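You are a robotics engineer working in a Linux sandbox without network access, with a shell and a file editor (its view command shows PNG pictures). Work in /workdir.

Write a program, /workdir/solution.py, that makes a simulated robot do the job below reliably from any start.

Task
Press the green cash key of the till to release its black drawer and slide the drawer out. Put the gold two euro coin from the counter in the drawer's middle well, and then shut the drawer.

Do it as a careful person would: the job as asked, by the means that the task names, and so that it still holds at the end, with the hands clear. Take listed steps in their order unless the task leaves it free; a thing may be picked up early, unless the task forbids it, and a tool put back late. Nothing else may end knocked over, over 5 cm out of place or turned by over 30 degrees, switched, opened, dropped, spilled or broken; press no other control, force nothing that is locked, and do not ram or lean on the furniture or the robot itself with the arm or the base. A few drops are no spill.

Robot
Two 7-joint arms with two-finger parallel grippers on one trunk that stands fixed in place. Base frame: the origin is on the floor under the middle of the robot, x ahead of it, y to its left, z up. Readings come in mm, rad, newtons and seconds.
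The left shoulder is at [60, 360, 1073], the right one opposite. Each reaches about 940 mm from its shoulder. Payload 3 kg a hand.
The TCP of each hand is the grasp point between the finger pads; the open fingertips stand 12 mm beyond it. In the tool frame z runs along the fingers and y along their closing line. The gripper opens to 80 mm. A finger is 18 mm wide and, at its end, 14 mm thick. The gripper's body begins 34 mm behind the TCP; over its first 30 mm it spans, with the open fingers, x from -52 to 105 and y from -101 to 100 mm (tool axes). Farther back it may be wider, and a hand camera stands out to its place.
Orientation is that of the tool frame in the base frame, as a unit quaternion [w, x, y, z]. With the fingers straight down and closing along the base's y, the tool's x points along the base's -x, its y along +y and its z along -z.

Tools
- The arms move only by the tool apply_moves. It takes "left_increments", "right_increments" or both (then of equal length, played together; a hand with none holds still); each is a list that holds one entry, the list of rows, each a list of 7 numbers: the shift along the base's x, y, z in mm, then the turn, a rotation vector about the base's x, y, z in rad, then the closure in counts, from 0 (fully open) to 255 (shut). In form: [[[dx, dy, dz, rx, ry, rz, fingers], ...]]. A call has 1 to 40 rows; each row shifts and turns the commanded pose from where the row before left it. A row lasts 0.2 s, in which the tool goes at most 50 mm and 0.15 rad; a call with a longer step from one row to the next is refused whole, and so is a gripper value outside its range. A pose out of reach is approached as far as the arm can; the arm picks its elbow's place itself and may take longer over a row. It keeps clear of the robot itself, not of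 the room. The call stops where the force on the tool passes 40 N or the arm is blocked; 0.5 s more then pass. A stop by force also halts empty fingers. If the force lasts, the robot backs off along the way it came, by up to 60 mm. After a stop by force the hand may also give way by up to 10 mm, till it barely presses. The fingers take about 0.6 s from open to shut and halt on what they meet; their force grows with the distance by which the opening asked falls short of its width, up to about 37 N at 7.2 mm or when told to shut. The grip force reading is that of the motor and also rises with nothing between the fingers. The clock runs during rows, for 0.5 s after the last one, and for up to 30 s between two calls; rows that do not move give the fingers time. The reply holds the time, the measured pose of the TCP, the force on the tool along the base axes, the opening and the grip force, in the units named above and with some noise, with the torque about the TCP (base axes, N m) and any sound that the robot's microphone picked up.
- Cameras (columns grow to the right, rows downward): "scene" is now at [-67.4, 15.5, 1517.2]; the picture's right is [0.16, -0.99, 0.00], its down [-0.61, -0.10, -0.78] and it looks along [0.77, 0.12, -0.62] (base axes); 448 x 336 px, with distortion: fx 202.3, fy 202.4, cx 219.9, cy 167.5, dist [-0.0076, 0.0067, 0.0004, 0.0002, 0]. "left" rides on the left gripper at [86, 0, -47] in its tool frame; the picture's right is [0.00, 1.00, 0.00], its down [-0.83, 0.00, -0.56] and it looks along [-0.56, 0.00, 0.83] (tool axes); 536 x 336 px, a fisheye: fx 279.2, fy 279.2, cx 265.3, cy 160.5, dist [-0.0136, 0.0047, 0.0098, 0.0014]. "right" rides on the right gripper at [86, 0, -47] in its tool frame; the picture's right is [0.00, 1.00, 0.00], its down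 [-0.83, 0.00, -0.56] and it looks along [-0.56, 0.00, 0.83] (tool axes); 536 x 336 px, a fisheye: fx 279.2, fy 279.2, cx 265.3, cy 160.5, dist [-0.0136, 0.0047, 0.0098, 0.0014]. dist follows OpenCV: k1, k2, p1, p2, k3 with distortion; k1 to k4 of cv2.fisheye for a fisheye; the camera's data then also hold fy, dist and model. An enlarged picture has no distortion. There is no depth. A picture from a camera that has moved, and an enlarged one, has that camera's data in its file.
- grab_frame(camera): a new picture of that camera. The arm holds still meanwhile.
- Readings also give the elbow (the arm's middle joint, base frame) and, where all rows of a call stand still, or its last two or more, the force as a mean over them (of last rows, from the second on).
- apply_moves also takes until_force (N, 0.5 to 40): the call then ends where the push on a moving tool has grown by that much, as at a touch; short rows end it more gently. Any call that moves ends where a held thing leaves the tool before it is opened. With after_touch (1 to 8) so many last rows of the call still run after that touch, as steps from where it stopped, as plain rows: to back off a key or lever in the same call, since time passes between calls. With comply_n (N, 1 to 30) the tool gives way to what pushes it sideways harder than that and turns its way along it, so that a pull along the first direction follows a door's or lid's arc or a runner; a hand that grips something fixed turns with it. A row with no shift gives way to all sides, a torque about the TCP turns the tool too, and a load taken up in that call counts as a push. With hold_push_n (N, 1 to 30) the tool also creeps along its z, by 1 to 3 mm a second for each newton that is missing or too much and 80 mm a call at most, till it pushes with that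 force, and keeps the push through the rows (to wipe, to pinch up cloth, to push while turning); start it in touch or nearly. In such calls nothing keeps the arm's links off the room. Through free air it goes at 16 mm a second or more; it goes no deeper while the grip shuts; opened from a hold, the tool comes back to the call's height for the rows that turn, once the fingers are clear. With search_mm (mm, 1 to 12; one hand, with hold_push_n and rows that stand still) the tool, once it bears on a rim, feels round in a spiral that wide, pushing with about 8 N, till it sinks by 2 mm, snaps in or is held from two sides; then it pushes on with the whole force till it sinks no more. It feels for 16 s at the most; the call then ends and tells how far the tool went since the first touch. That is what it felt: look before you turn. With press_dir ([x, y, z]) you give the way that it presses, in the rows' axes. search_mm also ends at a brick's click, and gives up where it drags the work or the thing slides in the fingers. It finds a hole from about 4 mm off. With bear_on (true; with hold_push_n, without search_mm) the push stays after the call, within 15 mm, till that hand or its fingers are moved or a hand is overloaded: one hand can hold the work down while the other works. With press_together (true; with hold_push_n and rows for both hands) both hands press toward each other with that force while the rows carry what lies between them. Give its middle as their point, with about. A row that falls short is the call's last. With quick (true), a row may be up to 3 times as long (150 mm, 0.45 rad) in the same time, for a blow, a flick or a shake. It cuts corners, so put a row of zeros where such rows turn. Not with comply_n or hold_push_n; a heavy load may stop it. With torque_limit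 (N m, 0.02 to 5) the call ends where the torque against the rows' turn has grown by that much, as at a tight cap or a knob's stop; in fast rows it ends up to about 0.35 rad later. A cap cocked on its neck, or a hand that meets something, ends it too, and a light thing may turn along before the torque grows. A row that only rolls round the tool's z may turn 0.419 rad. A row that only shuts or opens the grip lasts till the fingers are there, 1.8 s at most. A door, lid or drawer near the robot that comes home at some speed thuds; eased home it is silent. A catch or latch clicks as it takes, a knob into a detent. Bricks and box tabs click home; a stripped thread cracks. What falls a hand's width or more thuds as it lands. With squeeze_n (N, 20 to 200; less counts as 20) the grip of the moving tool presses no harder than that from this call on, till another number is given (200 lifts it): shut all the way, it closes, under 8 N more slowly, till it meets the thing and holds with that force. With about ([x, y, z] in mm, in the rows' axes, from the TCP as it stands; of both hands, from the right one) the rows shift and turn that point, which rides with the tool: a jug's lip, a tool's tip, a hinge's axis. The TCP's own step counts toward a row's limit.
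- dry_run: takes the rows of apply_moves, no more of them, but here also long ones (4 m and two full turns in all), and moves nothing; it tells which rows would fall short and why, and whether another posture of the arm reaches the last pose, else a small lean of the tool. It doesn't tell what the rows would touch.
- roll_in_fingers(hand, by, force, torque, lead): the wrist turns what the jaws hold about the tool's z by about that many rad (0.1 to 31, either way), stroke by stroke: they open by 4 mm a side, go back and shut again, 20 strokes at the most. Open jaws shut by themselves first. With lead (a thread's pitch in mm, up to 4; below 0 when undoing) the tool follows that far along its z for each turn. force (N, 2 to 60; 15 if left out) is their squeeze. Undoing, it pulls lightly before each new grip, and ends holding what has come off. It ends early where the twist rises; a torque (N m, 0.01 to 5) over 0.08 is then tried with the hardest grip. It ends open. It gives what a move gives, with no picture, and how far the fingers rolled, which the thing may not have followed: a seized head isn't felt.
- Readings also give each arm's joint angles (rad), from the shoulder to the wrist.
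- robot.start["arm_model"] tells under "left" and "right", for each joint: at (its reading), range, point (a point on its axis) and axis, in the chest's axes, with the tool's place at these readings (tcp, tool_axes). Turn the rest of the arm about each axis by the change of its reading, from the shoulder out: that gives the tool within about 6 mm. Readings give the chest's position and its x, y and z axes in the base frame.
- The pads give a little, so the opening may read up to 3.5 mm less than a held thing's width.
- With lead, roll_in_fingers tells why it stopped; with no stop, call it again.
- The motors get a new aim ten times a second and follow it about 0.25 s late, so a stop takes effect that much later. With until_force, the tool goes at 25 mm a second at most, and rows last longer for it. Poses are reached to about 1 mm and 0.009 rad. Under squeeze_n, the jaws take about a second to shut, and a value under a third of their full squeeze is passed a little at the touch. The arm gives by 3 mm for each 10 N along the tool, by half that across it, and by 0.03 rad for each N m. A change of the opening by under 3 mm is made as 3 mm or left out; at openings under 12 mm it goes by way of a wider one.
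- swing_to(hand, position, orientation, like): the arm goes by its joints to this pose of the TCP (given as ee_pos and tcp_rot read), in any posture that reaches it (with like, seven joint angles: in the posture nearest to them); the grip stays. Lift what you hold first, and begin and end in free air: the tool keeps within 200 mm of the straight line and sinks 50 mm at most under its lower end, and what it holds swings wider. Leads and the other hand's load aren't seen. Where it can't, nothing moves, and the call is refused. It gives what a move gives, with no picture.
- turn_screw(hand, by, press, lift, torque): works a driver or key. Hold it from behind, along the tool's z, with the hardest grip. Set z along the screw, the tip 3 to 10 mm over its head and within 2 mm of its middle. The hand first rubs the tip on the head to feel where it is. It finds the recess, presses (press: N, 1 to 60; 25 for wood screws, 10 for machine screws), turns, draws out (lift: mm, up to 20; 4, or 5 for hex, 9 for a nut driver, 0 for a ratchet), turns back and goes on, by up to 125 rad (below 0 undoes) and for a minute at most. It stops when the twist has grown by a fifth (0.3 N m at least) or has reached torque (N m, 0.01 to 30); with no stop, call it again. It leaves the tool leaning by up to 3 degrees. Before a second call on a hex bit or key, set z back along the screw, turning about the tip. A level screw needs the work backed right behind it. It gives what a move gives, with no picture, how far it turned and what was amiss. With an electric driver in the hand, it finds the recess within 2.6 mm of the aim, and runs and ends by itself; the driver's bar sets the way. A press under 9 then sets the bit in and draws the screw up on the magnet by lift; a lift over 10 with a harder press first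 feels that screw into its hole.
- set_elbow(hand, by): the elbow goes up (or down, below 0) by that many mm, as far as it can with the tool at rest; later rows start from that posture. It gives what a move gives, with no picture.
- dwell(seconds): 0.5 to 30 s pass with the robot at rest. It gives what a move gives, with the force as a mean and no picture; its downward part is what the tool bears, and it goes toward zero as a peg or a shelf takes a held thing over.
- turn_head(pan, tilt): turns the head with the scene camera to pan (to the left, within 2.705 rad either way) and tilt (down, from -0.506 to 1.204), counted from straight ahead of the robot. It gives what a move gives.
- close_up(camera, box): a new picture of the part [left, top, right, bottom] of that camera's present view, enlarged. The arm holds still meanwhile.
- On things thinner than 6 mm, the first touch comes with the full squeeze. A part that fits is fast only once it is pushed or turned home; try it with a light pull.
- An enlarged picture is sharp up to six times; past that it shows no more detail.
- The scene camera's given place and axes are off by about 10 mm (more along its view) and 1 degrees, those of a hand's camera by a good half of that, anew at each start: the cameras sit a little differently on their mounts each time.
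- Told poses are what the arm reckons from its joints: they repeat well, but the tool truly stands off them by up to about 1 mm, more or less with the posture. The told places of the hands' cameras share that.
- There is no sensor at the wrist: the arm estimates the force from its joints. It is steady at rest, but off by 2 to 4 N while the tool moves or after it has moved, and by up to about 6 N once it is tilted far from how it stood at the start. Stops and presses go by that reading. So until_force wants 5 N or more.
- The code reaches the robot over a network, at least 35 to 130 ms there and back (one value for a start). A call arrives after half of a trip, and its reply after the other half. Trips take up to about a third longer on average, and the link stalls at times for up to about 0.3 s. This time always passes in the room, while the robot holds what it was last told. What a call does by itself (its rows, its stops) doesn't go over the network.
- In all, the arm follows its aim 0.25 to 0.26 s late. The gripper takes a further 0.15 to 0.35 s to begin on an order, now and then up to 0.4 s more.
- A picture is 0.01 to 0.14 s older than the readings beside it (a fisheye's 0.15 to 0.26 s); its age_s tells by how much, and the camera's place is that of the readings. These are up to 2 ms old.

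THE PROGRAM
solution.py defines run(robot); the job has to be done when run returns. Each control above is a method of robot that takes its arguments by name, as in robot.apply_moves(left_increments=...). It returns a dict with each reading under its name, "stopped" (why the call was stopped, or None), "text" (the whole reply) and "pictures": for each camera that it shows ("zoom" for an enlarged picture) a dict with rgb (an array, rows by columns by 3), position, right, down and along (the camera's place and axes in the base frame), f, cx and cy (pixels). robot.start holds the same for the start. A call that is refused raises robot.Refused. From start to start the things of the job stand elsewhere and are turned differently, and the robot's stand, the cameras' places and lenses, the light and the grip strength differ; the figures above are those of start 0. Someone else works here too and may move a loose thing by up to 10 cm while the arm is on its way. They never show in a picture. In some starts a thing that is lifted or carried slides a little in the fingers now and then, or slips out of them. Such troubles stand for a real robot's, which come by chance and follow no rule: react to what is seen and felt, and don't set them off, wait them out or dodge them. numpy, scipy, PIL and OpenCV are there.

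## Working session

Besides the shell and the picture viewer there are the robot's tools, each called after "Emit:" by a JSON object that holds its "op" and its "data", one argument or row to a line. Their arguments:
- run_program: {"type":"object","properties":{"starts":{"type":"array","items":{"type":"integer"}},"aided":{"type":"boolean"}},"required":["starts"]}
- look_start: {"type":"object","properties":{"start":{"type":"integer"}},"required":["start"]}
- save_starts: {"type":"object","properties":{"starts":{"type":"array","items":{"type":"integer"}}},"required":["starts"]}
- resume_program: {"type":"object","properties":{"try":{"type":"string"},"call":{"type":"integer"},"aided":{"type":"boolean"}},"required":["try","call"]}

Start 0 reads:
time: 0.0
left_ee_pos: [558.4, 244.6, 1300.1]
left_tcp_rot: [0.0, 0.0, 1.0, 0.0]
left_force: [0.0, 0.0, 0.0]
left_moment: [0.0, 0.0, 0.0]
left_gripper_width: 79.9
left_gripper_force: 0.1
left_joint angles: [0.154, -0.112, 0.068, 1.607, 0.007, 1.646, 0.222]
left_elbow: [104.9, 347.0, 1396.0]
right_ee_pos: [472.3, -109.4, 1335.5]
right_tcp_rot: [0.0, 0.0, 1.0, 0.0]
right_force: [0.0, 0.0, 0.0]
right_moment: [0.0, 0.0, 0.0]
right_gripper_width: 79.9
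right_gripper_force: 0.2
right_joint angles: [0.4, -0.168, 0.127, 1.573, 0.021, 1.735, 0.527]
right_elbow: [82.2, -339.9, 1398.0]
chest position: [0.0, 0.2, 1073.0]
chest axes: [[1.0, 0.0, 0.0], [0.0, 1.0, 0.0], [0.0, 0.0, 1.0]]
head pan, tilt: [0.159, 0.672]
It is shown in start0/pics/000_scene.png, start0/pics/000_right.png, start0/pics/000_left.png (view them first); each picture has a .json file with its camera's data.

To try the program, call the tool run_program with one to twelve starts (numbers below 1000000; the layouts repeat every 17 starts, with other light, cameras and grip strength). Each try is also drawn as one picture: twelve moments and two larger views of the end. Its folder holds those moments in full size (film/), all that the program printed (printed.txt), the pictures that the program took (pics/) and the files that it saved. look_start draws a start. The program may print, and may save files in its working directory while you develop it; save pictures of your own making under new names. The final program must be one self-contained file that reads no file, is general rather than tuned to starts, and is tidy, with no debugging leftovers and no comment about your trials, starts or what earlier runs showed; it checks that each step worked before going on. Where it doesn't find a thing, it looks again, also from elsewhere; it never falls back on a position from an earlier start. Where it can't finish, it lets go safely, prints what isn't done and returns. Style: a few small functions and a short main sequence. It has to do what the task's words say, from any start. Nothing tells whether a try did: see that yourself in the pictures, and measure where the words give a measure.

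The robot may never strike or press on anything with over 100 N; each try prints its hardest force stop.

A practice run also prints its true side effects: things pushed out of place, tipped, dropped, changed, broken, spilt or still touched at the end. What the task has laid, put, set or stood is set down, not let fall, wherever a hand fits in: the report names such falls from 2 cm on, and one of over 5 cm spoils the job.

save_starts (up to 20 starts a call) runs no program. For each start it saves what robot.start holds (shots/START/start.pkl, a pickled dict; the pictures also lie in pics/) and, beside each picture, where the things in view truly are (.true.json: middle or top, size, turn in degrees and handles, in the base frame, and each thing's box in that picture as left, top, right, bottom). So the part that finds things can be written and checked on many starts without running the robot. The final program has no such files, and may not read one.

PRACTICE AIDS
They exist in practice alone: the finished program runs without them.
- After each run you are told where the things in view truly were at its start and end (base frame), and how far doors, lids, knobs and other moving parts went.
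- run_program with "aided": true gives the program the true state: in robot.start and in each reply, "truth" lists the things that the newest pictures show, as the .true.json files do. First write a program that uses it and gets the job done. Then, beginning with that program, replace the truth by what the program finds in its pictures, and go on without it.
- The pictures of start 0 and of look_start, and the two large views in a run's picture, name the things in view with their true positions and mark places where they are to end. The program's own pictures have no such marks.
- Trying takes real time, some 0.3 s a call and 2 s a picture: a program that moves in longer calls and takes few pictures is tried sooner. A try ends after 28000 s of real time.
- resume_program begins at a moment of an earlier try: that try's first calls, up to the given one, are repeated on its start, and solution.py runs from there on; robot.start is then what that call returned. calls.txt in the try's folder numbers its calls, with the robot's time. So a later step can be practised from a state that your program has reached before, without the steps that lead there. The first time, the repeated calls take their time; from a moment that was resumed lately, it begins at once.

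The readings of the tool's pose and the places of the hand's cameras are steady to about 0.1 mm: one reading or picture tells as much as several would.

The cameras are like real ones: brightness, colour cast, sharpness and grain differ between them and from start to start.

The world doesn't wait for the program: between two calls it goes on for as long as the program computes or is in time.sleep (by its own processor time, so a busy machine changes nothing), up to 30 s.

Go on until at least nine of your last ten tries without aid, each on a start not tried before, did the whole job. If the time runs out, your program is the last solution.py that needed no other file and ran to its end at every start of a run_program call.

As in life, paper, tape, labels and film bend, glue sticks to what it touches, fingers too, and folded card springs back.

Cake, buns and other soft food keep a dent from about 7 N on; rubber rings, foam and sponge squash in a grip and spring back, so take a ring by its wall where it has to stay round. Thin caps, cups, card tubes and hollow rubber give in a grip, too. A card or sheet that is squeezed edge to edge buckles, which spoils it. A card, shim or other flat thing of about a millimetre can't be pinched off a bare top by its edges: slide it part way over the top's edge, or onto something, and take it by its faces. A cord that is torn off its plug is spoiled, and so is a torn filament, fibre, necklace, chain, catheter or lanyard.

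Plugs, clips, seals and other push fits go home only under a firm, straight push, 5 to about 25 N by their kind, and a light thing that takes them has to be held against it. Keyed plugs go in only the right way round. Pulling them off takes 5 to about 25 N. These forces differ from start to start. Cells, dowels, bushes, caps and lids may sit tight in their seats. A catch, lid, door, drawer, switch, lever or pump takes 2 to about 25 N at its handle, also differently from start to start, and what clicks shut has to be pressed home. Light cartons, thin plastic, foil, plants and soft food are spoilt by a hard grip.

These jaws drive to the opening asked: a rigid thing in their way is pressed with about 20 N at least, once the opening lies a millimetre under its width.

```bash
cd /workdir; ls -laR . | head -50; cat start0/pics/*.json
```

```text
.:
total 16
drwxr-xr-x  4 agent agent 4096 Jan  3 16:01 .
drwxr-xr-x 22 root  root  4096 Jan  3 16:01 ..
drwxr-xr-x  2 agent agent 4096 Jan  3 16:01 pics
drwxr-xr-x  3 agent agent 4096 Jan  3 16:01 start0

./pics:
total 8
drwxr-xr-x 2 agent agent 4096 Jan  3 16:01 .
drwxr-xr-x 4 agent agent 4096 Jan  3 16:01 ..

./start0:
total 12
drwxr-xr-x 3 agent agent 4096 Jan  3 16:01 .
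drwxr-xr-x 4 agent agent 4096 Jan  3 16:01 ..
drwxr-xr-x 2 agent agent 4096 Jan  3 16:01 pics

./start0/pics:
total 772
drwxr-xr-x 2 agent agent   4096 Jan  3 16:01 .
drwxr-xr-x 3 agent agent   4096 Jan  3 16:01 ..
-rw-r--r-- 1 agent agent    267 Jan  1  1970 000_left.json
-rw-r--r-- 1 agent agent 301753 Jan  1  1970 000_left.png
-rw-r--r-- 1 agent agent    271 Jan  1  1970 000_right.json
-rw-r--r-- 1 agent agent 242947 Jan  1  1970 000_right.png
-rw-r--r-- 1 agent agent    271 Jan  1  1970 000_scene.json
-rw-r--r-- 1 agent agent 218759 Jan  1  1970 000_scene.png
{"position": [472.3, 246.2, 1348.6], "right": [0.0007, 1.0, 0.0014], "down": [0.8265, -0.0014, 0.563], "along": [0.563, 0.0007, -0.8265], "f": 279.2, "cx": 265.3, "cy": 160.5, "fy": 279.2, "dist": [-0.0136, 0.0047, 0.0098, 0.0014], "model": "fisheye", "age_s": 0.203}{"position": [385.8, -109.1, 1382.9], "right": [-0.0006, 1.0, 0.0013], "down": [0.8261, -0.0003, 0.5635], "along": [0.5635, 0.0014, -0.8261], "f": 279.2, "cx": 265.3, "cy": 160.5, "fy": 279.2, "dist": [-0.0136, 0.0047, 0.0098, 0.0014], "model": "fisheye", "age_s": 0.205}{"position": [-67.4, 15.5, 1517.2], "right": [0.1583, -0.9874, 0.0], "down": [-0.6142, -0.0984, -0.783], "along": [0.7731, 0.1239, -0.622], "f": 202.3, "cx": 219.9, "cy": 167.5, "fy": 202.4, "dist": [-0.0076, 0.0067, 0.0004, 0.0002, 0], "model": "radial", "age_s": 0.052}
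```

View /workdir/start0/pics/000_scene.png

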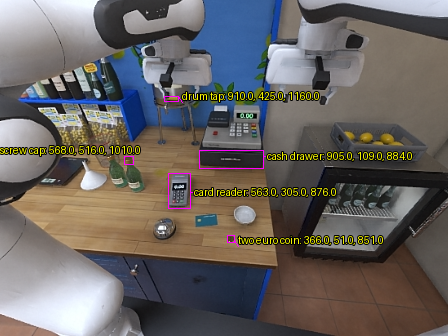

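View /workdir/start0/pics/000_right.png

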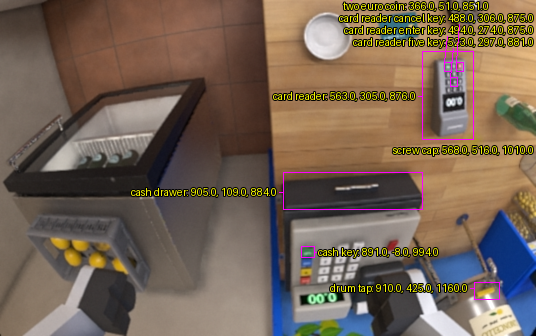

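View /workdir/start0/pics/000_left.png

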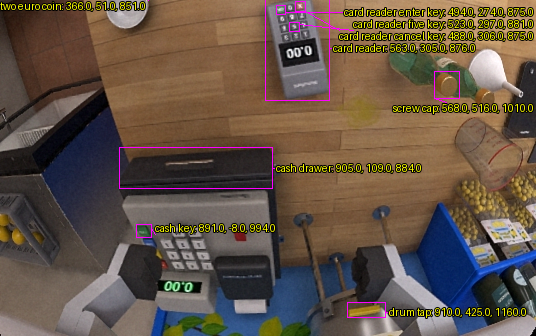

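Emit:
{"op": "save_starts", "data": {
  "starts": [0,1,2,3,4,5,6,7,8,9,10,11,12,13,14,15,16]
}}

```text
shots/0: start.pkl, pics/000_scene.true.json, pics/000_right.true.json, pics/000_left.true.json
shots/1: start.pkl, pics/000_scene.true.json, pics/000_right.true.json, pics/000_left.true.json
shots/2: start.pkl, pics/000_scene.true.json, pics/000_right.true.json, pics/000_left.true.json
shots/3: start.pkl, pics/000_scene.true.json, pics/000_right.true.json, pics/000_left.true.json
shots/4: start.pkl, pics/000_scene.true.json, pics/000_right.true.json, pics/000_left.true.json
shots/5: start.pkl, pics/000_scene.true.json, pics/000_right.true.json, pics/000_left.true.json
shots/6: start.pkl, pics/000_scene.true.json, pics/000_right.true.json, pics/000_left.true.json
shots/7: start.pkl, pics/000_scene.true.json, pics/000_right.true.json, pics/000_left.true.json
shots/8: start.pkl, pics/000_scene.true.json, pics/000_right.true.json, pics/000_left.true.json
shots/9: start.pkl, pics/000_scene.true.json, pics/000_right.true.json, pics/000_left.true.json
shots/10: start.pkl, pics/000_scene.true.json, pics/000_right.true.json, pics/000_left.true.json
shots/11: start.pkl, pics/000_scene.true.json, pics/000_right.true.json, pics/000_left.true.json
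shots/12: start.pkl, pics/000_scene.true.json, pics/000_right.true.json, pics/000_left.true.json
shots/13: start.pkl, pics/000_scene.true.json, pics/000_right.true.json, pics/000_left.true.json
shots/14: start.pkl, pics/000_scene.true.json, pics/000_right.true.json, pics/000_left.true.json
shots/15: start.pkl, pics/000_scene.true.json, pics/000_right.true.json, pics/000_left.true.json
shots/16: start.pkl, pics/000_scene.true.json, pics/000_right.true.json, pics/000_left.true.json
```

```bash
cd /workdir; ls shots/0 shots/0/pics; cat shots/0/pics/*.true.json; python3 -c "
import pickle
s=pickle.load(open('shots/0/start.pkl','rb'))
for k,v in s.items():
    if k=='pictures':
        for c,p in v.items(): print(c,{a:(b if a!='rgb' else b.shape) for a,b in p.items()})
    else: print(k,v)
"; nproc; python3 -c "import cv2,scipy,numpy;print(cv2.__version__,scipy.__version__,numpy.__version__)"
```

```text
shots/0:
pics
start.pkl

shots/0/pics:
000_left.json
000_left.png
000_left.true.json
000_right.json
000_right.png
000_right.true.json
000_scene.json
000_scene.png
000_scene.true.json
{"time_s": 0.0, "things": [{"name": "cash key", "centre": [891.0, -8.0, 994.0], "handles": [[891.0, -8.0, 998.0]], "moves": "slides", "axis": [0.0, 0.0, -1.0], "now": -0.0, "shut_open": [0.0, 4.0], "box": [136, 224, 151, 237]}, {"name": "cash drawer", "centre": [905.0, 109.0, 884.0], "handles": [[775.0, 100.0, 916.0]], "moves": "slides", "axis": [-1.0, -0.07, 0.0], "now": 0.0, "shut_open": [0.0, 220.0], "box": [119, 147, 272, 188]}, {"name": "two euro coin", "centre": [366.0, 51.0, 851.0], "size": [26.0, 26.0, 2.0], "yaw": -86.0, "tilt": 0, "foot_top_z": [850.0, 852.0], "box": [142, -59, 160, -42]}, {"name": "screw cap", "centre": [568.0, 516.0, 1010.0], "size": [32.0, 32.0, 17.0], "yaw": -86.0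, "tilt": 0, "foot_top_z": [1001.0, 1018.0], "box": [434, 71, 459, 98]}, {"name": "drum tap", "centre": [910.0, 425.0, 1160.0], "handles": [[911.0, 409.0, 1161.0]], "moves": "turns", "axis": [0.0, 0.0, -1.0], "pivot": [908.0, 450.0, 1151.0], "now": 0.0, "shut_open": [0.0, 90.0], "box": [347, 302, 385, 317]}, {"name": "card reader five key", "centre": [523.0, 297.0, 881.0], "handles": [[522.0, 297.0, 882.0]], "moves": "slides", "axis": [0.18, 0.04, -0.98], "now": -0.0, "shut_open": [0.0, 2.0], "box": [289, 22, 299, 31]}, {"name": "card reader enter key", "centre": [494.0, 274.0, 875.0], "handles": [[494.0, 274.0, 876.0]], "moves": "slides", "axis": [0.18, 0.04, -0.98], "now": -0.0, "shut_open": [0.0, 2.0], "box": [276, 5, 285, 14]}, {"name": "card reader", "centre": [563.0, 305.0, 876.0], "size": [80.0, 170.0, 53.0], "yaw": -78.0, "tilt": 0, "foot_top_z": [850.0, 903.0], "box": [265, -3, 329, 100]}, {"name": "card reader cancel key", "centre": [488.0, 306.0, 875.0], "handles": [[487.0, 306.0, 876.0]], "moves": "slides", "axis": [0.18, 0.04, -0.98], "now": -0.0, "shut_open": [0.0, 2.0], "box": [295, 1, 305, 11]}]}{"time_s": 0.0, "things": [{"name": "cash key", "centre": [891.0, -8.0, 994.0], "handles": [[891.0, -8.0, 998.0]], "moves": "slides", "axis": [0.0, 0.0, -1.0], "now": -0.0, "shut_open": [0.0, 4.0], "box": [301, 246, 314, 257]}, {"name": "cash drawer", "centre": [905.0, 109.0, 884.0], "handles": [[775.0, 100.0, 916.0]], "moves": "slides", "axis": [-1.0, -0.07, 0.0], "now": 0.0, "shut_open": [0.0, 220.0], "box": [283, 172, 422, 209]}, {"name": "two euro coin", "centre": [366.0, 51.0, 851.0], "size": [26.0, 26.0, 2.0], "yaw": -86.0, "tilt": 0, "foot_top_z": [850.0, 852.0], "box": [343, -23, 359, -7]}, {"name": "screw cap", "centre": [568.0, 516.0, 1010.0], "size": [32.0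, 32.0, 17.0], "yaw": -86.0, "tilt": 0, "foot_top_z": [1001.0, 1018.0], "box": [537, 125, 552, 143]}, {"name": "drum tap", "centre": [910.0, 425.0, 1160.0], "handles": [[911.0, 409.0, 1161.0]], "moves": "turns", "axis": [0.0, 0.0, -1.0], "pivot": [908.0, 450.0, 1151.0], "now": 0.0, "shut_open": [0.0, 90.0], "box": [474, 282, 499, 299]}, {"name": "card reader five key", "centre": [523.0, 297.0, 881.0], "handles": [[522.0, 297.0, 882.0]], "moves": "slides", "axis": [0.18, 0.04, -0.98], "now": -0.0, "shut_open": [0.0, 2.0], "box": [450, 77, 457, 86]}, {"name": "card reader enter key", "centre": [494.0, 274.0, 875.0], "handles": [[494.0, 274.0, 876.0]], "moves": "slides", "axis": [0.18, 0.04, -0.98], "now": -0.0, "shut_open": [0.0, 2.0], "box": [444, 62, 451, 71]}, {"name": "card reader", "centre": [563.0, 305.0, 876.0], "size": [80.0, 170.0, 53.0], "yaw": -78.0, "tilt": 0, "foot_top_z": [850.0, 903.0], "box": [422, 51, 473, 139]}, {"name": "card reader cancel key", "centre": [488.0, 306.0, 875.0], "handles": [[487.0, 306.0, 876.0]], "moves": "slides", "axis": [0.18, 0.04, -0.98], "now": -0.0, "shut_open": [0.0, 2.0], "box": [456, 62, 463, 71]}]}{"time_s": 0.0, "things": [{"name": "cash key", "centre": [891.0, -8.0, 994.0], "handles": [[891.0, -8.0, 998.0]], "moves": "slides", "axis": [0.0, 0.0, -1.0], "now": -0.0, "shut_open": [0.0, 4.0]}, {"name": "cash drawer", "centre": [905.0, 109.0, 884.0], "handles": [[775.0, 100.0, 916.0]], "moves": "slides", "axis": [-1.0, -0.07, 0.0], "now": 0.0, "shut_open": [0.0, 220.0], "box": [199, 150, 263, 168]}, {"name": "two euro coin", "centre": [366.0, 51.0, 851.0], "size": [26.0, 26.0, 2.0], "yaw": -86.0, "tilt": 0, "foot_top_z": [850.0, 852.0], "box": [227, 235, 234, 242]}, {"name": "screw cap", "centre": [568.0, 516.0, 1010.0], "size":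 [32.0, 32.0, 17.0], "yaw": -86.0, "tilt": 0, "foot_top_z": [1001.0, 1018.0], "box": [124, 156, 133, 164]}, {"name": "drum tap", "centre": [910.0, 425.0, 1160.0], "handles": [[911.0, 409.0, 1161.0]], "moves": "turns", "axis": [0.0, 0.0, -1.0], "pivot": [908.0, 450.0, 1151.0], "now": 0.0, "shut_open": [0.0, 90.0], "box": [164, 96, 178, 101]}, {"name": "card reader five key", "centre": [523.0, 297.0, 881.0], "handles": [[522.0, 297.0, 882.0]], "moves": "slides", "axis": [0.18, 0.04, -0.98], "now": -0.0, "shut_open": [0.0, 2.0]}, {"name": "card reader enter key", "centre": [494.0, 274.0, 875.0], "handles": [[494.0, 274.0, 876.0]], "moves": "slides", "axis": [0.18, 0.04, -0.98], "now": -0.0, "shut_open": [0.0, 2.0]}, {"name": "card reader", "centre": [563.0, 305.0, 876.0], "size": [80.0, 170.0, 53.0], "yaw": -78.0, "tilt": 0, "foot_top_z": [850.0, 903.0], "box": [168, 173, 190, 208]}, {"name": "card reader cancel key", "centre": [488.0, 306.0, 875.0], "handles": [[487.0, 306.0, 876.0]], "moves": "slides", "axis": [0.18, 0.04, -0.98], "now": -0.0, "shut_open": [0.0, 2.0]}]}stopped None
text time: 0.0
left_ee_pos: [558.4, 244.6, 1300.1]
left_tcp_rot: [0.0, 0.0, 1.0, 0.0]
left_force: [0.0, 0.0, 0.0]
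left_moment: [0.0, 0.0, 0.0]
left_gripper_width: 79.9
left_gripper_force: 0.1
left_joint angles: [0.154, -0.112, 0.068, 1.607, 0.007, 1.646, 0.222]
left_elbow: [104.9, 347.0, 1396.0]
right_ee_pos: [472.3, -109.4, 1335.5]
right_tcp_rot: [0.0, 0.0, 1.0, 0.0]
right_force: [0.0, 0.0, 0.0]
right_moment: [0.0, 0.0, 0.0]
right_gripper_width: 79.9
right_gripper_force: 0.2
right_joint angles: [0.4, -0.168, 0.127, 1.573, 0.021, 1.735, 0.527]
right_elbow: [82.2, -339.9, 1398.0]
chest position: [0.0, 0.2, 1073.0]
chest axes: [[1.0, 0.0, 0.0], [0.0, 1.0, 0.0], [0.0, 0.0, 1.0]]
head pan, tilt: [0.159, 0.672]
time 0.0
left_ee_pos [558.4, 244.6, 1300.1]
left_tcp_rot [0.0, 0.0, 1.0, 0.0]
left_force [0.0, 0.0, 0.0]
left_moment [0.0, 0.0, 0.0]
left_gripper_width 79.9
left_gripper_force 0.1
left_joint angles [0.154, -0.112, 0.068, 1.607, 0.007, 1.646, 0.222]
left_elbow [104.9, 347.0, 1396.0]
right_ee_pos [472.3, -109.4, 1335.5]
right_tcp_rot [0.0, 0.0, 1.0, 0.0]
right_force [0.0, 0.0, 0.0]
right_moment [0.0, 0.0, 0.0]
right_gripper_width 79.9
right_gripper_force 0.2
right_joint angles [0.4, -0.168, 0.127, 1.573, 0.021, 1.735, 0.527]
right_elbow [82.2, -339.9, 1398.0]
chest position [0.0, 0.2, 1073.0]
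chest axes [[1.0, 0.0, 0.0], [0.0, 1.0, 0.0], [0.0, 0.0, 1.0]]
head pan, tilt [0.159, 0.672]
scene {'position': array([ -67.4,   15.5, 1517.2]), 'right': array([ 0.1583, -0.9874,  0.    ]), 'down': array([-0.6142, -0.0984, -0.783 ]), 'along': array([ 0.7731,  0.1239, -0.622 ]), 'f': 202.3, 'cx': 219.9, 'cy': 167.5, 'fy': 202.4, 'dist': array([-0.0076,  0.0067,  0.0004,  0.0002,  0.    ]), 'model': 'radial', 'age_s': 0.052, 'rgb': (336, 448, 3)}
right {'position': array([ 385.8, -109.1, 1382.9]), 'right': array([-6.0e-04,  1.0e+00,  1.3e-03]), 'down': array([ 8.261e-01, -3.000e-04,  5.635e-01]), 'along': array([ 0.5635,  0.0014, -0.8261]), 'f': 279.2, 'cx': 265.3, 'cy': 160.5, 'fy': 279.2, 'dist': array([-0.0136,  0.0047,  0.0098,  0.0014]), 'model': 'fisheye', 'age_s': 0.205, 'rgb': (336, 536, 3)}
left {'position': array([ 472.3,  246.2, 1348.6]), 'right': array([7.0e-04, 1.0e+00, 1.4e-03]), 'down': array([ 0.8265, -0.0014,  0.563 ]), 'along': array([ 5.630e-01,  7.000e-04, -8.265e-01]), 'f': 279.2, 'cx': 265.3, 'cy': 160.5, 'fy': 279.2, 'dist': array([-0.0136,  0.0047,  0.0098,  0.0014]), 'model': 'fisheye', 'age_s': 0.203, 'rgb': (336, 536, 3)}
arm_model {'left': {'at': [0.15359, -0.11153, 0.06824, 1.60727, 0.00733, 1.6455, 0.22131], 'range': [[-2.86234, 2.86234], [-1.72788, 1.72788], [-2.86234, 2.86234], [0.10472, 3.03687], [-2.86234, 2.86234], [-0.57596, 3.12414], [-3.64774, 2.07694]], 'point': [[60.0, 360.0, 0.0], [60.0, 360.0, 0.0], [25.3, 365.4, 314.0], [105.2, 347.3, 323.2], [472.6, 263.7, 434.1], [472.6, 263.7, 434.1], [558.5, 244.4, 327.1]], 'axis': [[0.0, 0.0, -1.0], [0.1531, 0.9882, 0.0], [0.1099, -0.017, -0.9938], [0.2197, 0.9755, 0.0076], [-0.9727, 0.2196, -0.0747], [0.2202, 0.9755, 0.0003], [-0.0001, -0.0003, 1.0]], 'slides': [False, False, False, False, False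, False, False], 'tcp': [558.5, 244.4, 227.1], 'tool_axes': [[-1.0, 0.0007, -0.0001], [0.0007, 1.0, 0.0003], [0.0001, 0.0003, -1.0]]}, 'right': {'at': [0.39951, -0.1679, 0.12689, 1.57272, 0.02147, 1.73486, 0.52779], 'range': [[-2.86234, 2.86234], [-1.72788, 1.72788], [-2.86234, 2.86234], [0.10472, 3.03687], [-2.86234, 2.86234], [-0.57596, 3.12414], [-3.64774, 2.07694]], 'point': [[60.0, -360.0, 0.0], [60.0, -360.0, 0.0], [11.4, -380.5, 311.6], [81.6, -339.5, 325.2], [396.3, -153.9, 469.5], [396.3, -153.9, 469.5], [472.3, -109.5, 362.5]], 'axis': [[0.0, 0.0, 1.0], [-0.389, 0.9213, 0.0], [-0.1539, -0.065, 0.9859], [-0.5008, 0.8653, -0.0212], [0.852, 0.4972, 0.1638], [-0.504, 0.8637, 0.0], [0.0004, 0.0003, -1.0]], 'slides': [False, False, False, False, False, False, False], 'tcp': [472.4, -109.5, 262.5], 'tool_axes': [[-1.0, -0.0005, -0.0004], [-0.0005, 1.0, 0.0003], [0.0004, 0.0003, -1.0]]}}
2
4.12.0 1.16.1 2.3.5
```

```bash
cd /workdir; cat > dev_list.py <<'E'
import json,glob,pickle,numpy as np,cv2
names=set()
ims=[]
for i in range(17):
    s=pickle.load(open(f'shots/{i}/start.pkl','rb'))
    th={}
    for f in glob.glob(f'shots/{i}/pics/*.true.json'):
        for t in json.load(open(f))['things']: th[t['name']]=t
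    names|=set(th)
    k,d,c=th.get('cash key'),th.get('cash drawer'),th.get('two euro coin')
    print(i,'key',k and k['centre'],'dr',d and (d['centre'],d['handles'],d['axis']),'coin',c and (c['centre'],c['yaw']),'L',s['left_ee_pos'],'R',s['right_ee_pos'],s['head pan, tilt'],s['chest position'])
    im=cv2.resize(s['pictures']['scene']['rgb'][...,::-1],None,fx=1.4,fy=1.4,interpolation=cv2.INTER_CUBIC)
    cv2.putText(im,str(i),(5,25),0,1,(0,255,255),2)
    ims.append(im)
print(names)
ims.append(ims[0]*0)
for j in range(3):
    cv2.imwrite(f'pics/m{j}.png',np.vstack([np.hstack(ims[6*j+3*r:6*j+3*r+3]) for r in range(2)]))
E
python3 dev_list.py
```

```text
0 key [891.0, -8.0, 994.0] dr ([905.0, 109.0, 884.0], [[775.0, 100.0, 916.0]], [-1.0, -0.07, 0.0]) coin ([366.0, 51.0, 851.0], -86.0) L [558.4, 244.6, 1300.1] R [472.3, -109.4, 1335.5] [0.159, 0.672] [0.0, 0.2, 1073.0]
1 key [843.0, -33.0, 994.0] dr ([857.0, 84.0, 884.0], [[727.0, 75.0, 916.0]], [-1.0, -0.07, 0.0]) coin ([318.0, 25.0, 851.0], -86.0) L [591.7, 226.8, 1272.0] R [462.2, -148.5, 1295.0] [-0.059, 0.81] [-0.0, 0.1, 1073.0]
2 key [839.0, -62.0, 994.0] dr ([862.0, 54.0, 884.0], [[732.0, 56.0, 916.0]], [-1.0, 0.02, 0.0]) coin ([320.0, 43.0, 851.0], -91.0) L [472.9, 245.9, 1249.7] R [466.9, -133.5, 1332.5] [0.162, 0.684] [0.0, 0.1, 1072.9]
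3 key [894.0, -65.0, 994.0] dr ([911.0, 52.0, 884.0], [[781.0, 45.0, 916.0]], [-1.0, -0.05, 0.0]) coin ([370.0, 5.0, 851.0], -87.0) L [582.4, 281.3, 1323.6] R [572.9, -249.9, 1323.3] [0.347, 0.798] [0.0, 0.2, 1072.9]
4 key [928.0, -101.0, 994.0] dr ([959.0, 12.0, 884.0], [[830.0, 23.0, 916.0]], [-1.0, 0.08, 0.0]) coin ([417.0, 35.0, 851.0], -95.0) L [473.3, 248.3, 1301.9] R [544.4, -280.6, 1323.4] [-0.227, 0.78] [-0.0, 0.0, 1073.1]
5 key [861.0, -15.0, 994.0] dr ([893.0, 99.0, 884.0], [[763.0, 110.0, 916.0]], [-1.0, 0.09, 0.0]) coin ([351.0, 126.0, 851.0], -95.0) L [545.4, 249.8, 1287.8] R [551.8, -130.9, 1288.4] [0.248, 0.749] [0.0, -0.0, 1073.0]
6 key [823.0, -102.0, 994.0] dr ([854.0, 13.0, 884.0], [[724.0, 22.0, 916.0]], [-1.0, 0.07, 0.0]) coin ([312.0, 31.0, 851.0], -94.0) L [472.8, 241.0, 1327.2] R [596.6, -316.2, 1272.5] [0.009, 0.679] [-0.1, -0.1, 1073.2]
7 key [884.0, 9.0, 994.0] dr ([892.0, 126.0, 884.0], [[763.0, 111.0, 916.0]], [-0.99, -0.12, 0.0]) coin ([356.0, 41.0, 851.0], -83.0) L [497.4, 329.8, 1316.5] R [556.3, -197.9, 1336.8] [0.213, 0.623] [-0.1, 0.2, 1073.1]
8 key [908.0, -195.0, 994.0] dr ([944.0, -82.0, 884.0], [[814.0, -67.0, 916.0]], [-0.99, 0.12, 0.0]) coin ([403.0, -39.0, 851.0], -97.0) L [471.8, 112.3, 1313.9] R [562.2, -289.2, 1350.8] [0.084, 0.572] [-0.0, -0.2, 1073.0]
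9 key [851.0, 115.0, 994.0] dr ([862.0, 232.0, 884.0], [[732.0, 220.0, 916.0]], [-1.0, -0.1, 0.0]) coin ([324.0, 160.0, 851.0], -84.0) L [566.4, 358.7, 1260.5] R [476.5, -92.3, 1319.3] [0.272, 0.77] [0.1, -0.0, 1073.1]
10 key [897.0, -187.0, 994.0] dr ([932.0, -74.0, 884.0], [[802.0, -60.0, 916.0]], [-0.99, 0.11, 0.0]) coin ([391.0, -36.0, 851.0], -96.0) L [471.3, 115.0, 1344.0] R [564.1, -259.1, 1310.3] [-0.197, 0.595] [0.1, -0.1, 1073.0]
11 key [917.0, -17.0, 994.0] dr ([927.0, 101.0, 884.0], [[797.0, 87.0, 916.0]], [-0.99, -0.1, 0.0]) coin ([390.0, 25.0, 851.0], -84.0) L [506.1, 256.5, 1254.4] R [500.9, -131.9, 1280.0] [-0.131, 0.668] [-0.1, -0.1, 1073.2]
12 key [847.0, -47.0, 994.0] dr ([868.0, 69.0, 884.0], [[738.0, 68.0, 916.0]], [-1.0, -0.01, 0.0]) coin ([326.0, 45.0, 851.0], -90.0) L [558.6, 269.2, 1342.6] R [561.5, -277.9, 1299.9] [0.134, 0.716] [-0.2, 0.1, 1073.0]
13 key [825.0, -115.0, 994.0] dr ([855.0, -1.0, 884.0], [[725.0, 9.0, 916.0]], [-1.0, 0.07, 0.0]) coin ([313.0, 17.0, 851.0], -94.0) L [555.9, 234.0, 1317.9] R [497.3, -297.2, 1294.2] [-0.133, 0.817] [0.0, -0.2, 1073.2]
14 key [870.0, -38.0, 994.0] dr ([905.0, 75.0, 884.0], [[776.0, 90.0, 916.0]], [-0.99, 0.11, 0.0]) coin ([364.0, 117.0, 851.0], -97.0) L [581.5, 371.7, 1251.2] R [491.1, -181.4, 1273.5] [-0.208, 0.6] [-0.1, 0.0, 1073.0]
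15 key [833.0, -95.0, 994.0] dr ([851.0, 21.0, 884.0], [[721.0, 17.0, 916.0]], [-1.0, -0.03, 0.0]) coin ([310.0, -16.0, 851.0], -88.0) L [465.7, 135.4, 1310.1] R [501.5, -267.4, 1266.4] [0.211, 0.726] [-0.2, 0.1, 1073.0]
16 key [920.0, -69.0, 994.0] dr ([944.0, 46.0, 884.0], [[814.0, 48.0, 916.0]], [-1.0, 0.01, 0.0]) coin ([401.0, 32.0, 851.0], -91.0) L [496.0, 214.6, 1264.1] R [520.3, -184.2, 1276.6] [-0.084, 0.623] [-0.0, -0.0, 1072.9]
{'cash drawer', 'two key', 'screw cap', 'till power switch', 'desk bell', 'card key', 'four key', 'card reader five key', 'cash key', 'card reader enter key', 'card reader', 'drum tap', 'one key', 'bank card', 'card reader cancel key', 'empty refill bottle', 'double zero key', 'two euro coin', 'dip dish', 'zero key'}
```

View /workdir/pics/m0.png

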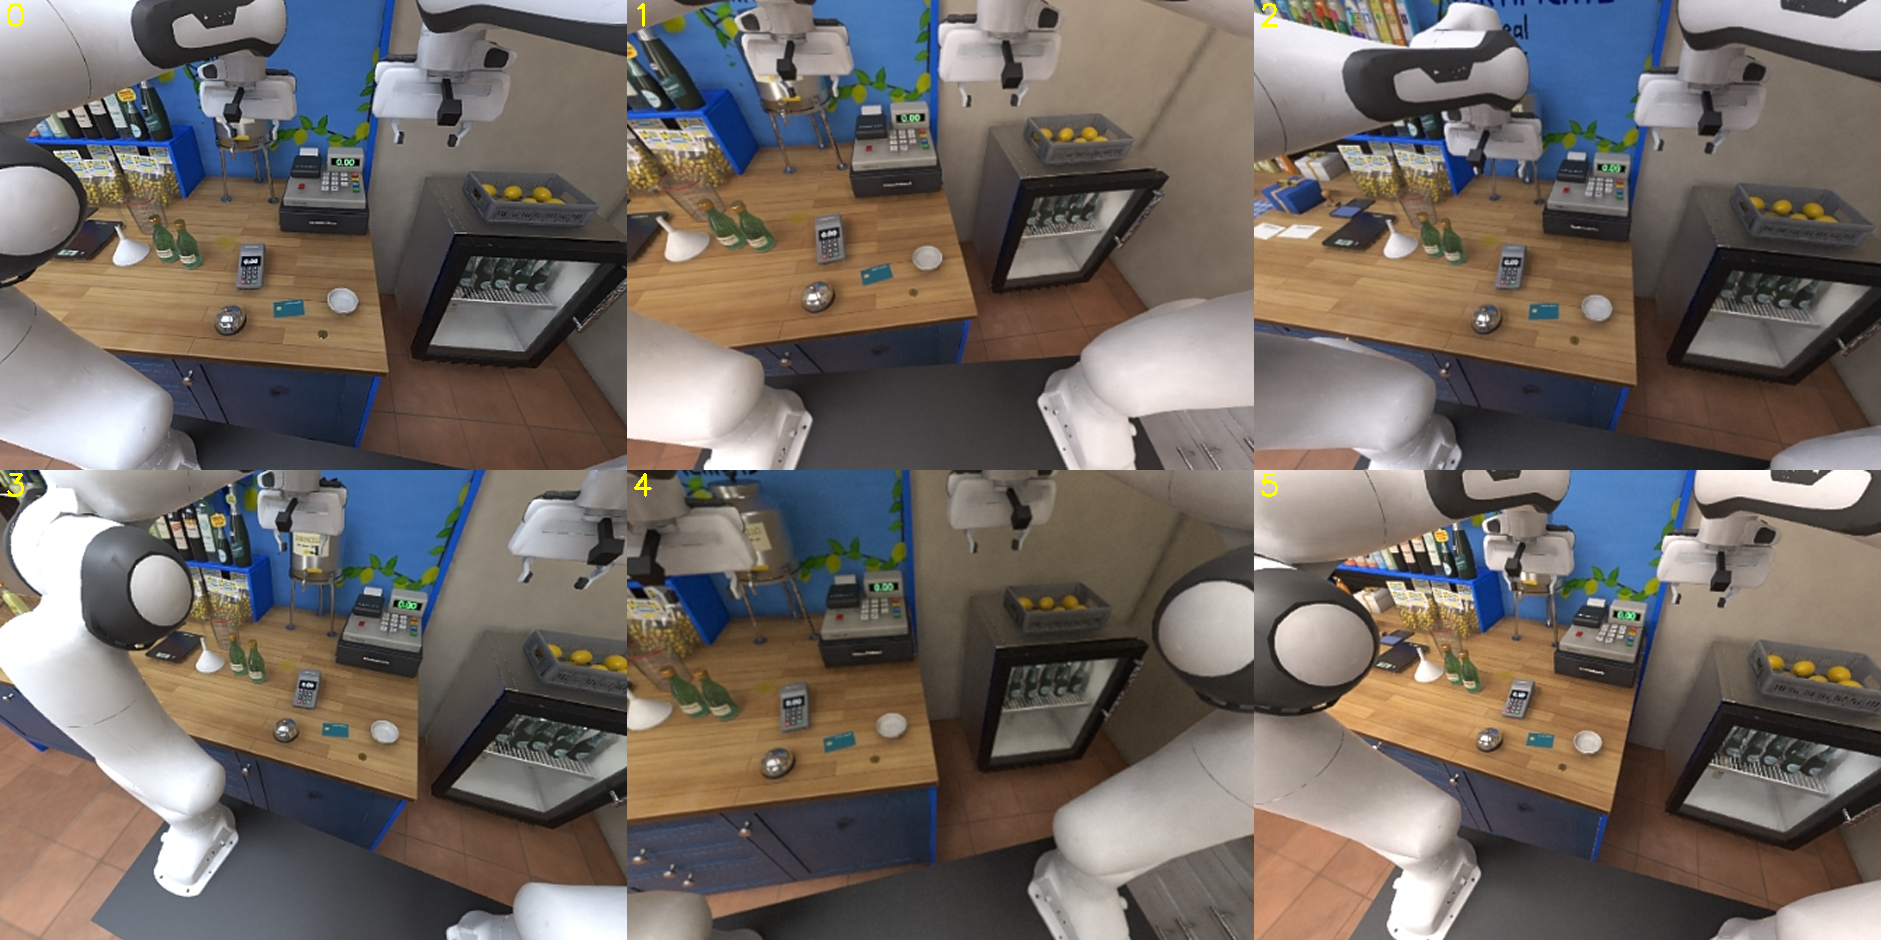

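View /workdir/pics/m1.png

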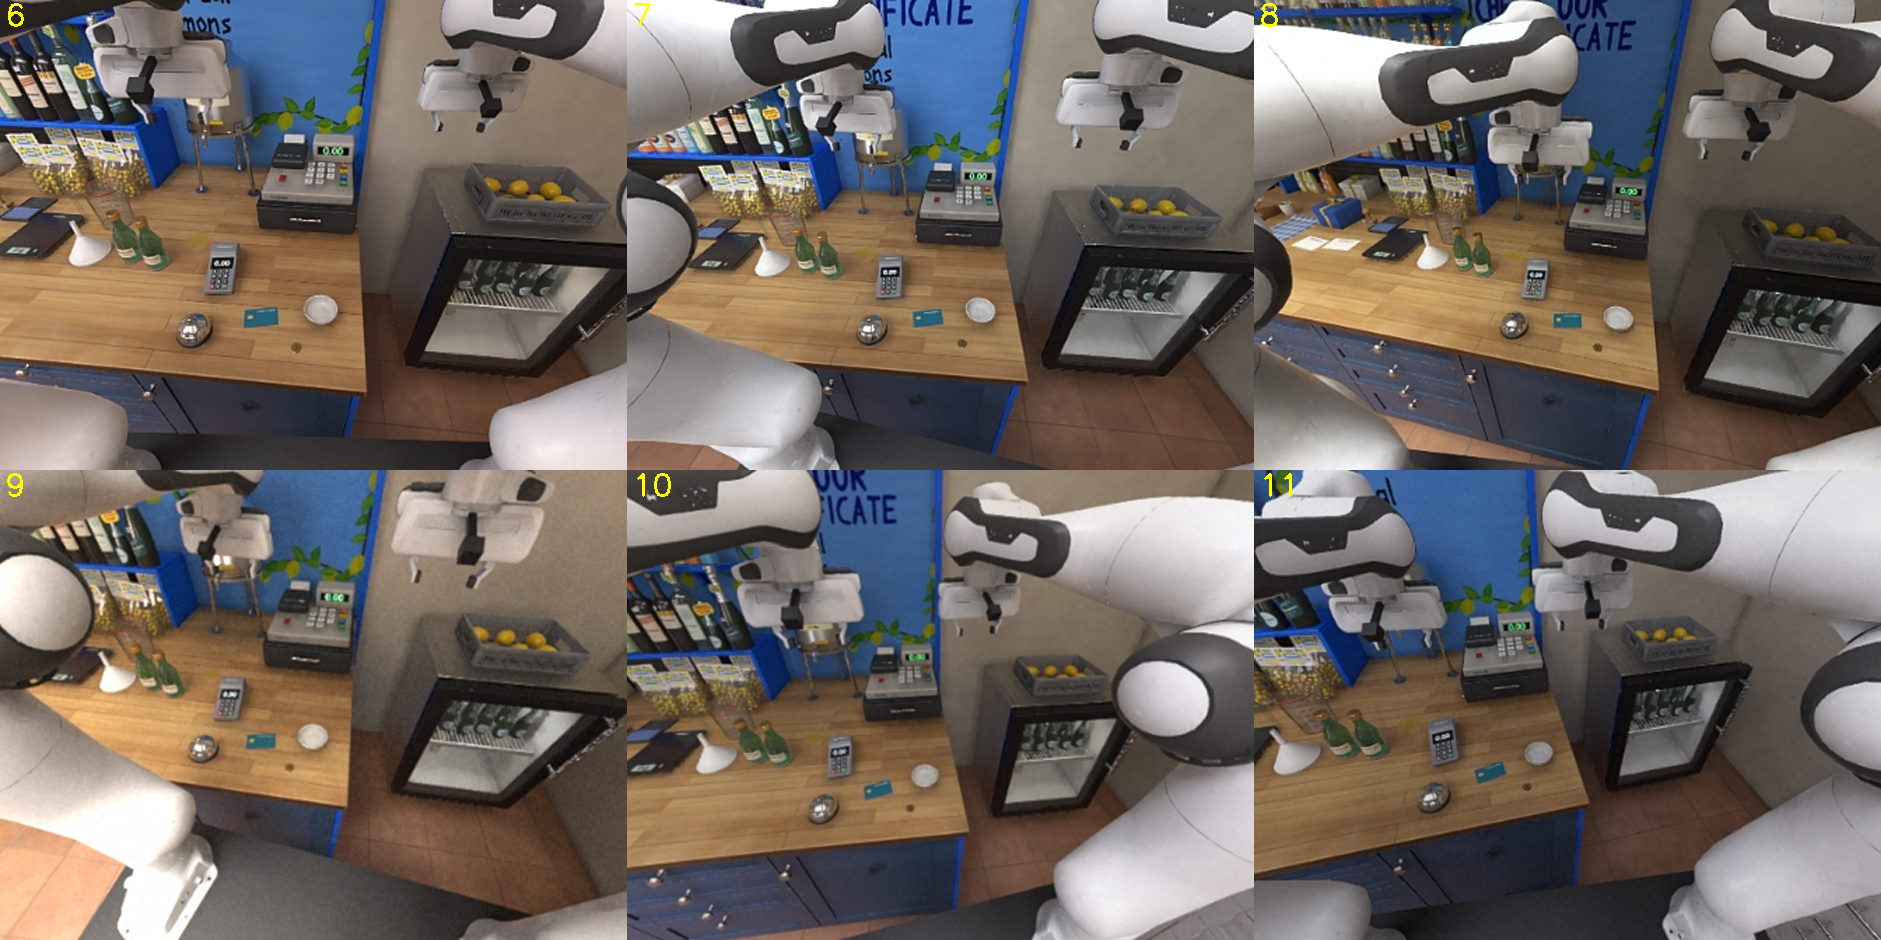

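View /workdir/pics/m2.png

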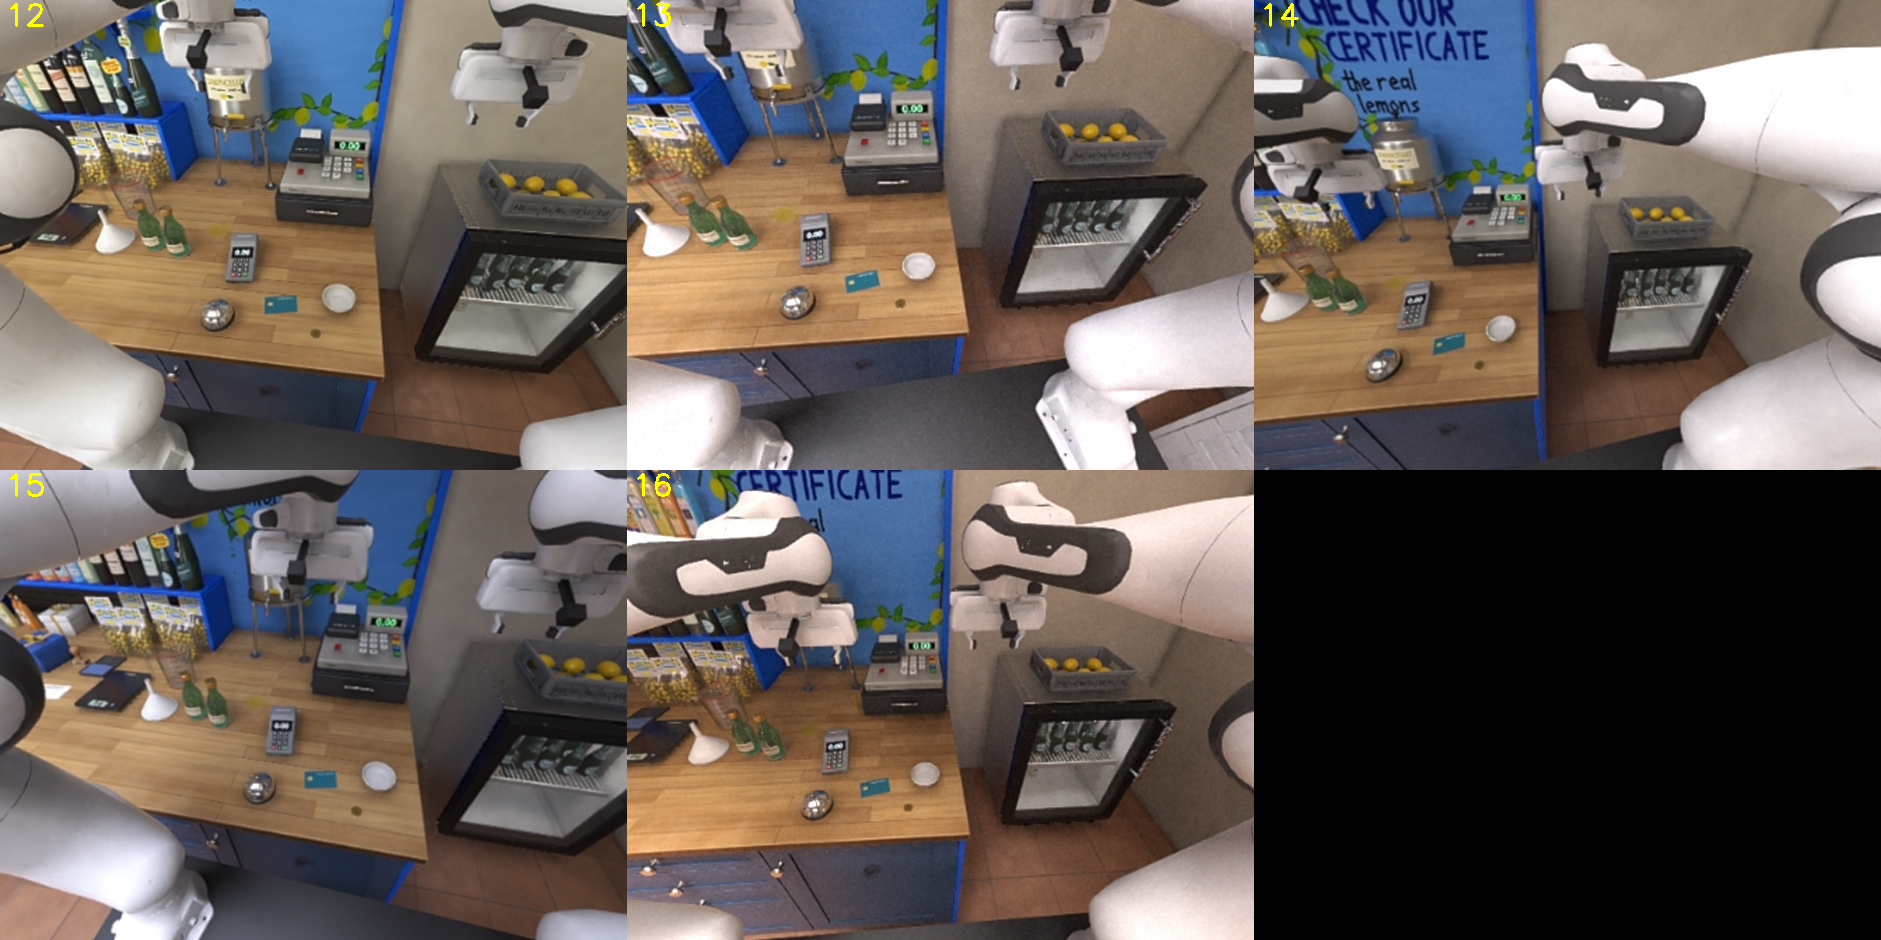

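```bash
cd /workdir; mkdir -p dev; cat > dev/base.py <<'E'
import numpy as np, cv2, pickle
from scipy.spatial.transform import Rotation as Rot

def tool(heading, tilt=0.0, roll=0.0):
    down = Rot.from_quat([0, 1, 0, 0])
    return Rot.from_euler('z', heading) * Rot.from_euler('y', -tilt) * down * Rot.from_euler('z', roll)

class Arm:
    def __init__(s, robot, side):
        s.robot, s.side, s.grip = robot, side, 0
        s.read(robot.start)
    def read(s, r):
        s.last = r
        s.pos = np.array(r[s.side + '_ee_pos'], float)
        s.rot = Rot.from_quat(np.roll(r[s.side + '_tcp_rot'], -1))
        s.force = np.array(r[s.side + '_force'], float)
        s.width = r[s.side + '_gripper_width']
        s.q = r[s.side + '_joint angles']
        return r
    def rows(s, pos, rot=None, step=40, turn=0.12):
        d = np.asarray(pos, float) - s.pos
        w = (rot * s.rot.inv()).as_rotvec() if rot is not None else np.zeros(3)
        n = int(max(1, np.ceil(np.linalg.norm(d) / step), np.ceil(np.linalg.norm(w) / turn)))
        return [[*(d / n), *(w / n), s.grip]] * n
    def play(s, rows, **kw):
        rows = [[float(v) for v in r[:6]] + [int(r[6])] for r in rows]
        return s.read(s.robot.apply_moves(**{s.side + '_increments': [rows]}, **kw))
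    def go(s, pos, rot=None, step=40, **kw):
        r = s.play(s.rows(pos, rot, step), **kw)
        print('go', s.side, np.round(pos, 1), '->', s.pos, 'rot err', None if rot is None else round((rot * s.rot.inv()).magnitude(), 3), s.force, s.q, r['stopped'], r['time'])
        return r
    def fingers(s, g):
        s.grip = g
        return s.play([[0] * 6 + [g]])

N = [0]
def keep(pic, name):
    N[0] += 1
    pickle.dump(pic, open(f'{N[0]:02d}_{name}.pkl', 'wb'))
    return pic
def truth(r):
    return {t['name']: t for t in r.get('truth', [])}
E
cat > dev/e1.py <<'E'
def run(robot):
    R = Arm(robot, 'right')
    print(robot.start.get('truth'))
    r = robot.close_up(camera='scene', box=[190, 90, 280, 180]); print(r['text']); print({k: v for k, v in r['pictures']['zoom'].items() if k != 'rgb'}, r['pictures']['zoom']['rgb'].shape)
    r = robot.close_up(camera='scene', box=[150, 180, 290, 280])
    r = R.go([650, 40, 1150], tool(0.07, 0.1)); print(r['text'], list(r['pictures']))
    r = robot.grab_frame(camera='right'); print(r['text']); keep(r['pictures']['right'], 'a')
    r = R.go([690, 60, 1050], tool(0.07, 0.35))
    r = robot.grab_frame(camera='right'); keep(r['pictures']['right'], 'b')
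    r = robot.close_up(camera='right', box=[100, 100, 400, 300]); keep(r['pictures']['zoom'], 'bz'); print({k: v for k, v in r['pictures']['zoom'].items() if k != 'rgb'}, r['pictures']['zoom']['rgb'].shape)
    r = R.go([680, -200, 1050], tool(0.9, 0.5))
    r = robot.grab_frame(camera='right'); keep(r['pictures']['right'], 'c')
    r = R.go([400, 51, 1050], tool(0.0, 0.0))
    r = R.go([366, 51, 930], tool(0.0, 0.0))
    r = robot.grab_frame(camera='right'); keep(r['pictures']['right'], 'd')
    R.fingers(255)
    r = robot.grab_frame(camera='right'); keep(r['pictures']['right'], 'e')
    r = robot.close_up(camera='right', box=[180, 80, 360, 260])
    r = robot.close_up(camera='scene', box=[170, 150, 290, 260])
    R.go([366, 51, 1100])
    r = robot.dry_run(right_increments=[[[500, -50, -100, 0, -0.8, 0, 255]]]); print(r)
E
cat dev/base.py dev/e1.py > solution.py
```

```text
(no output)
```

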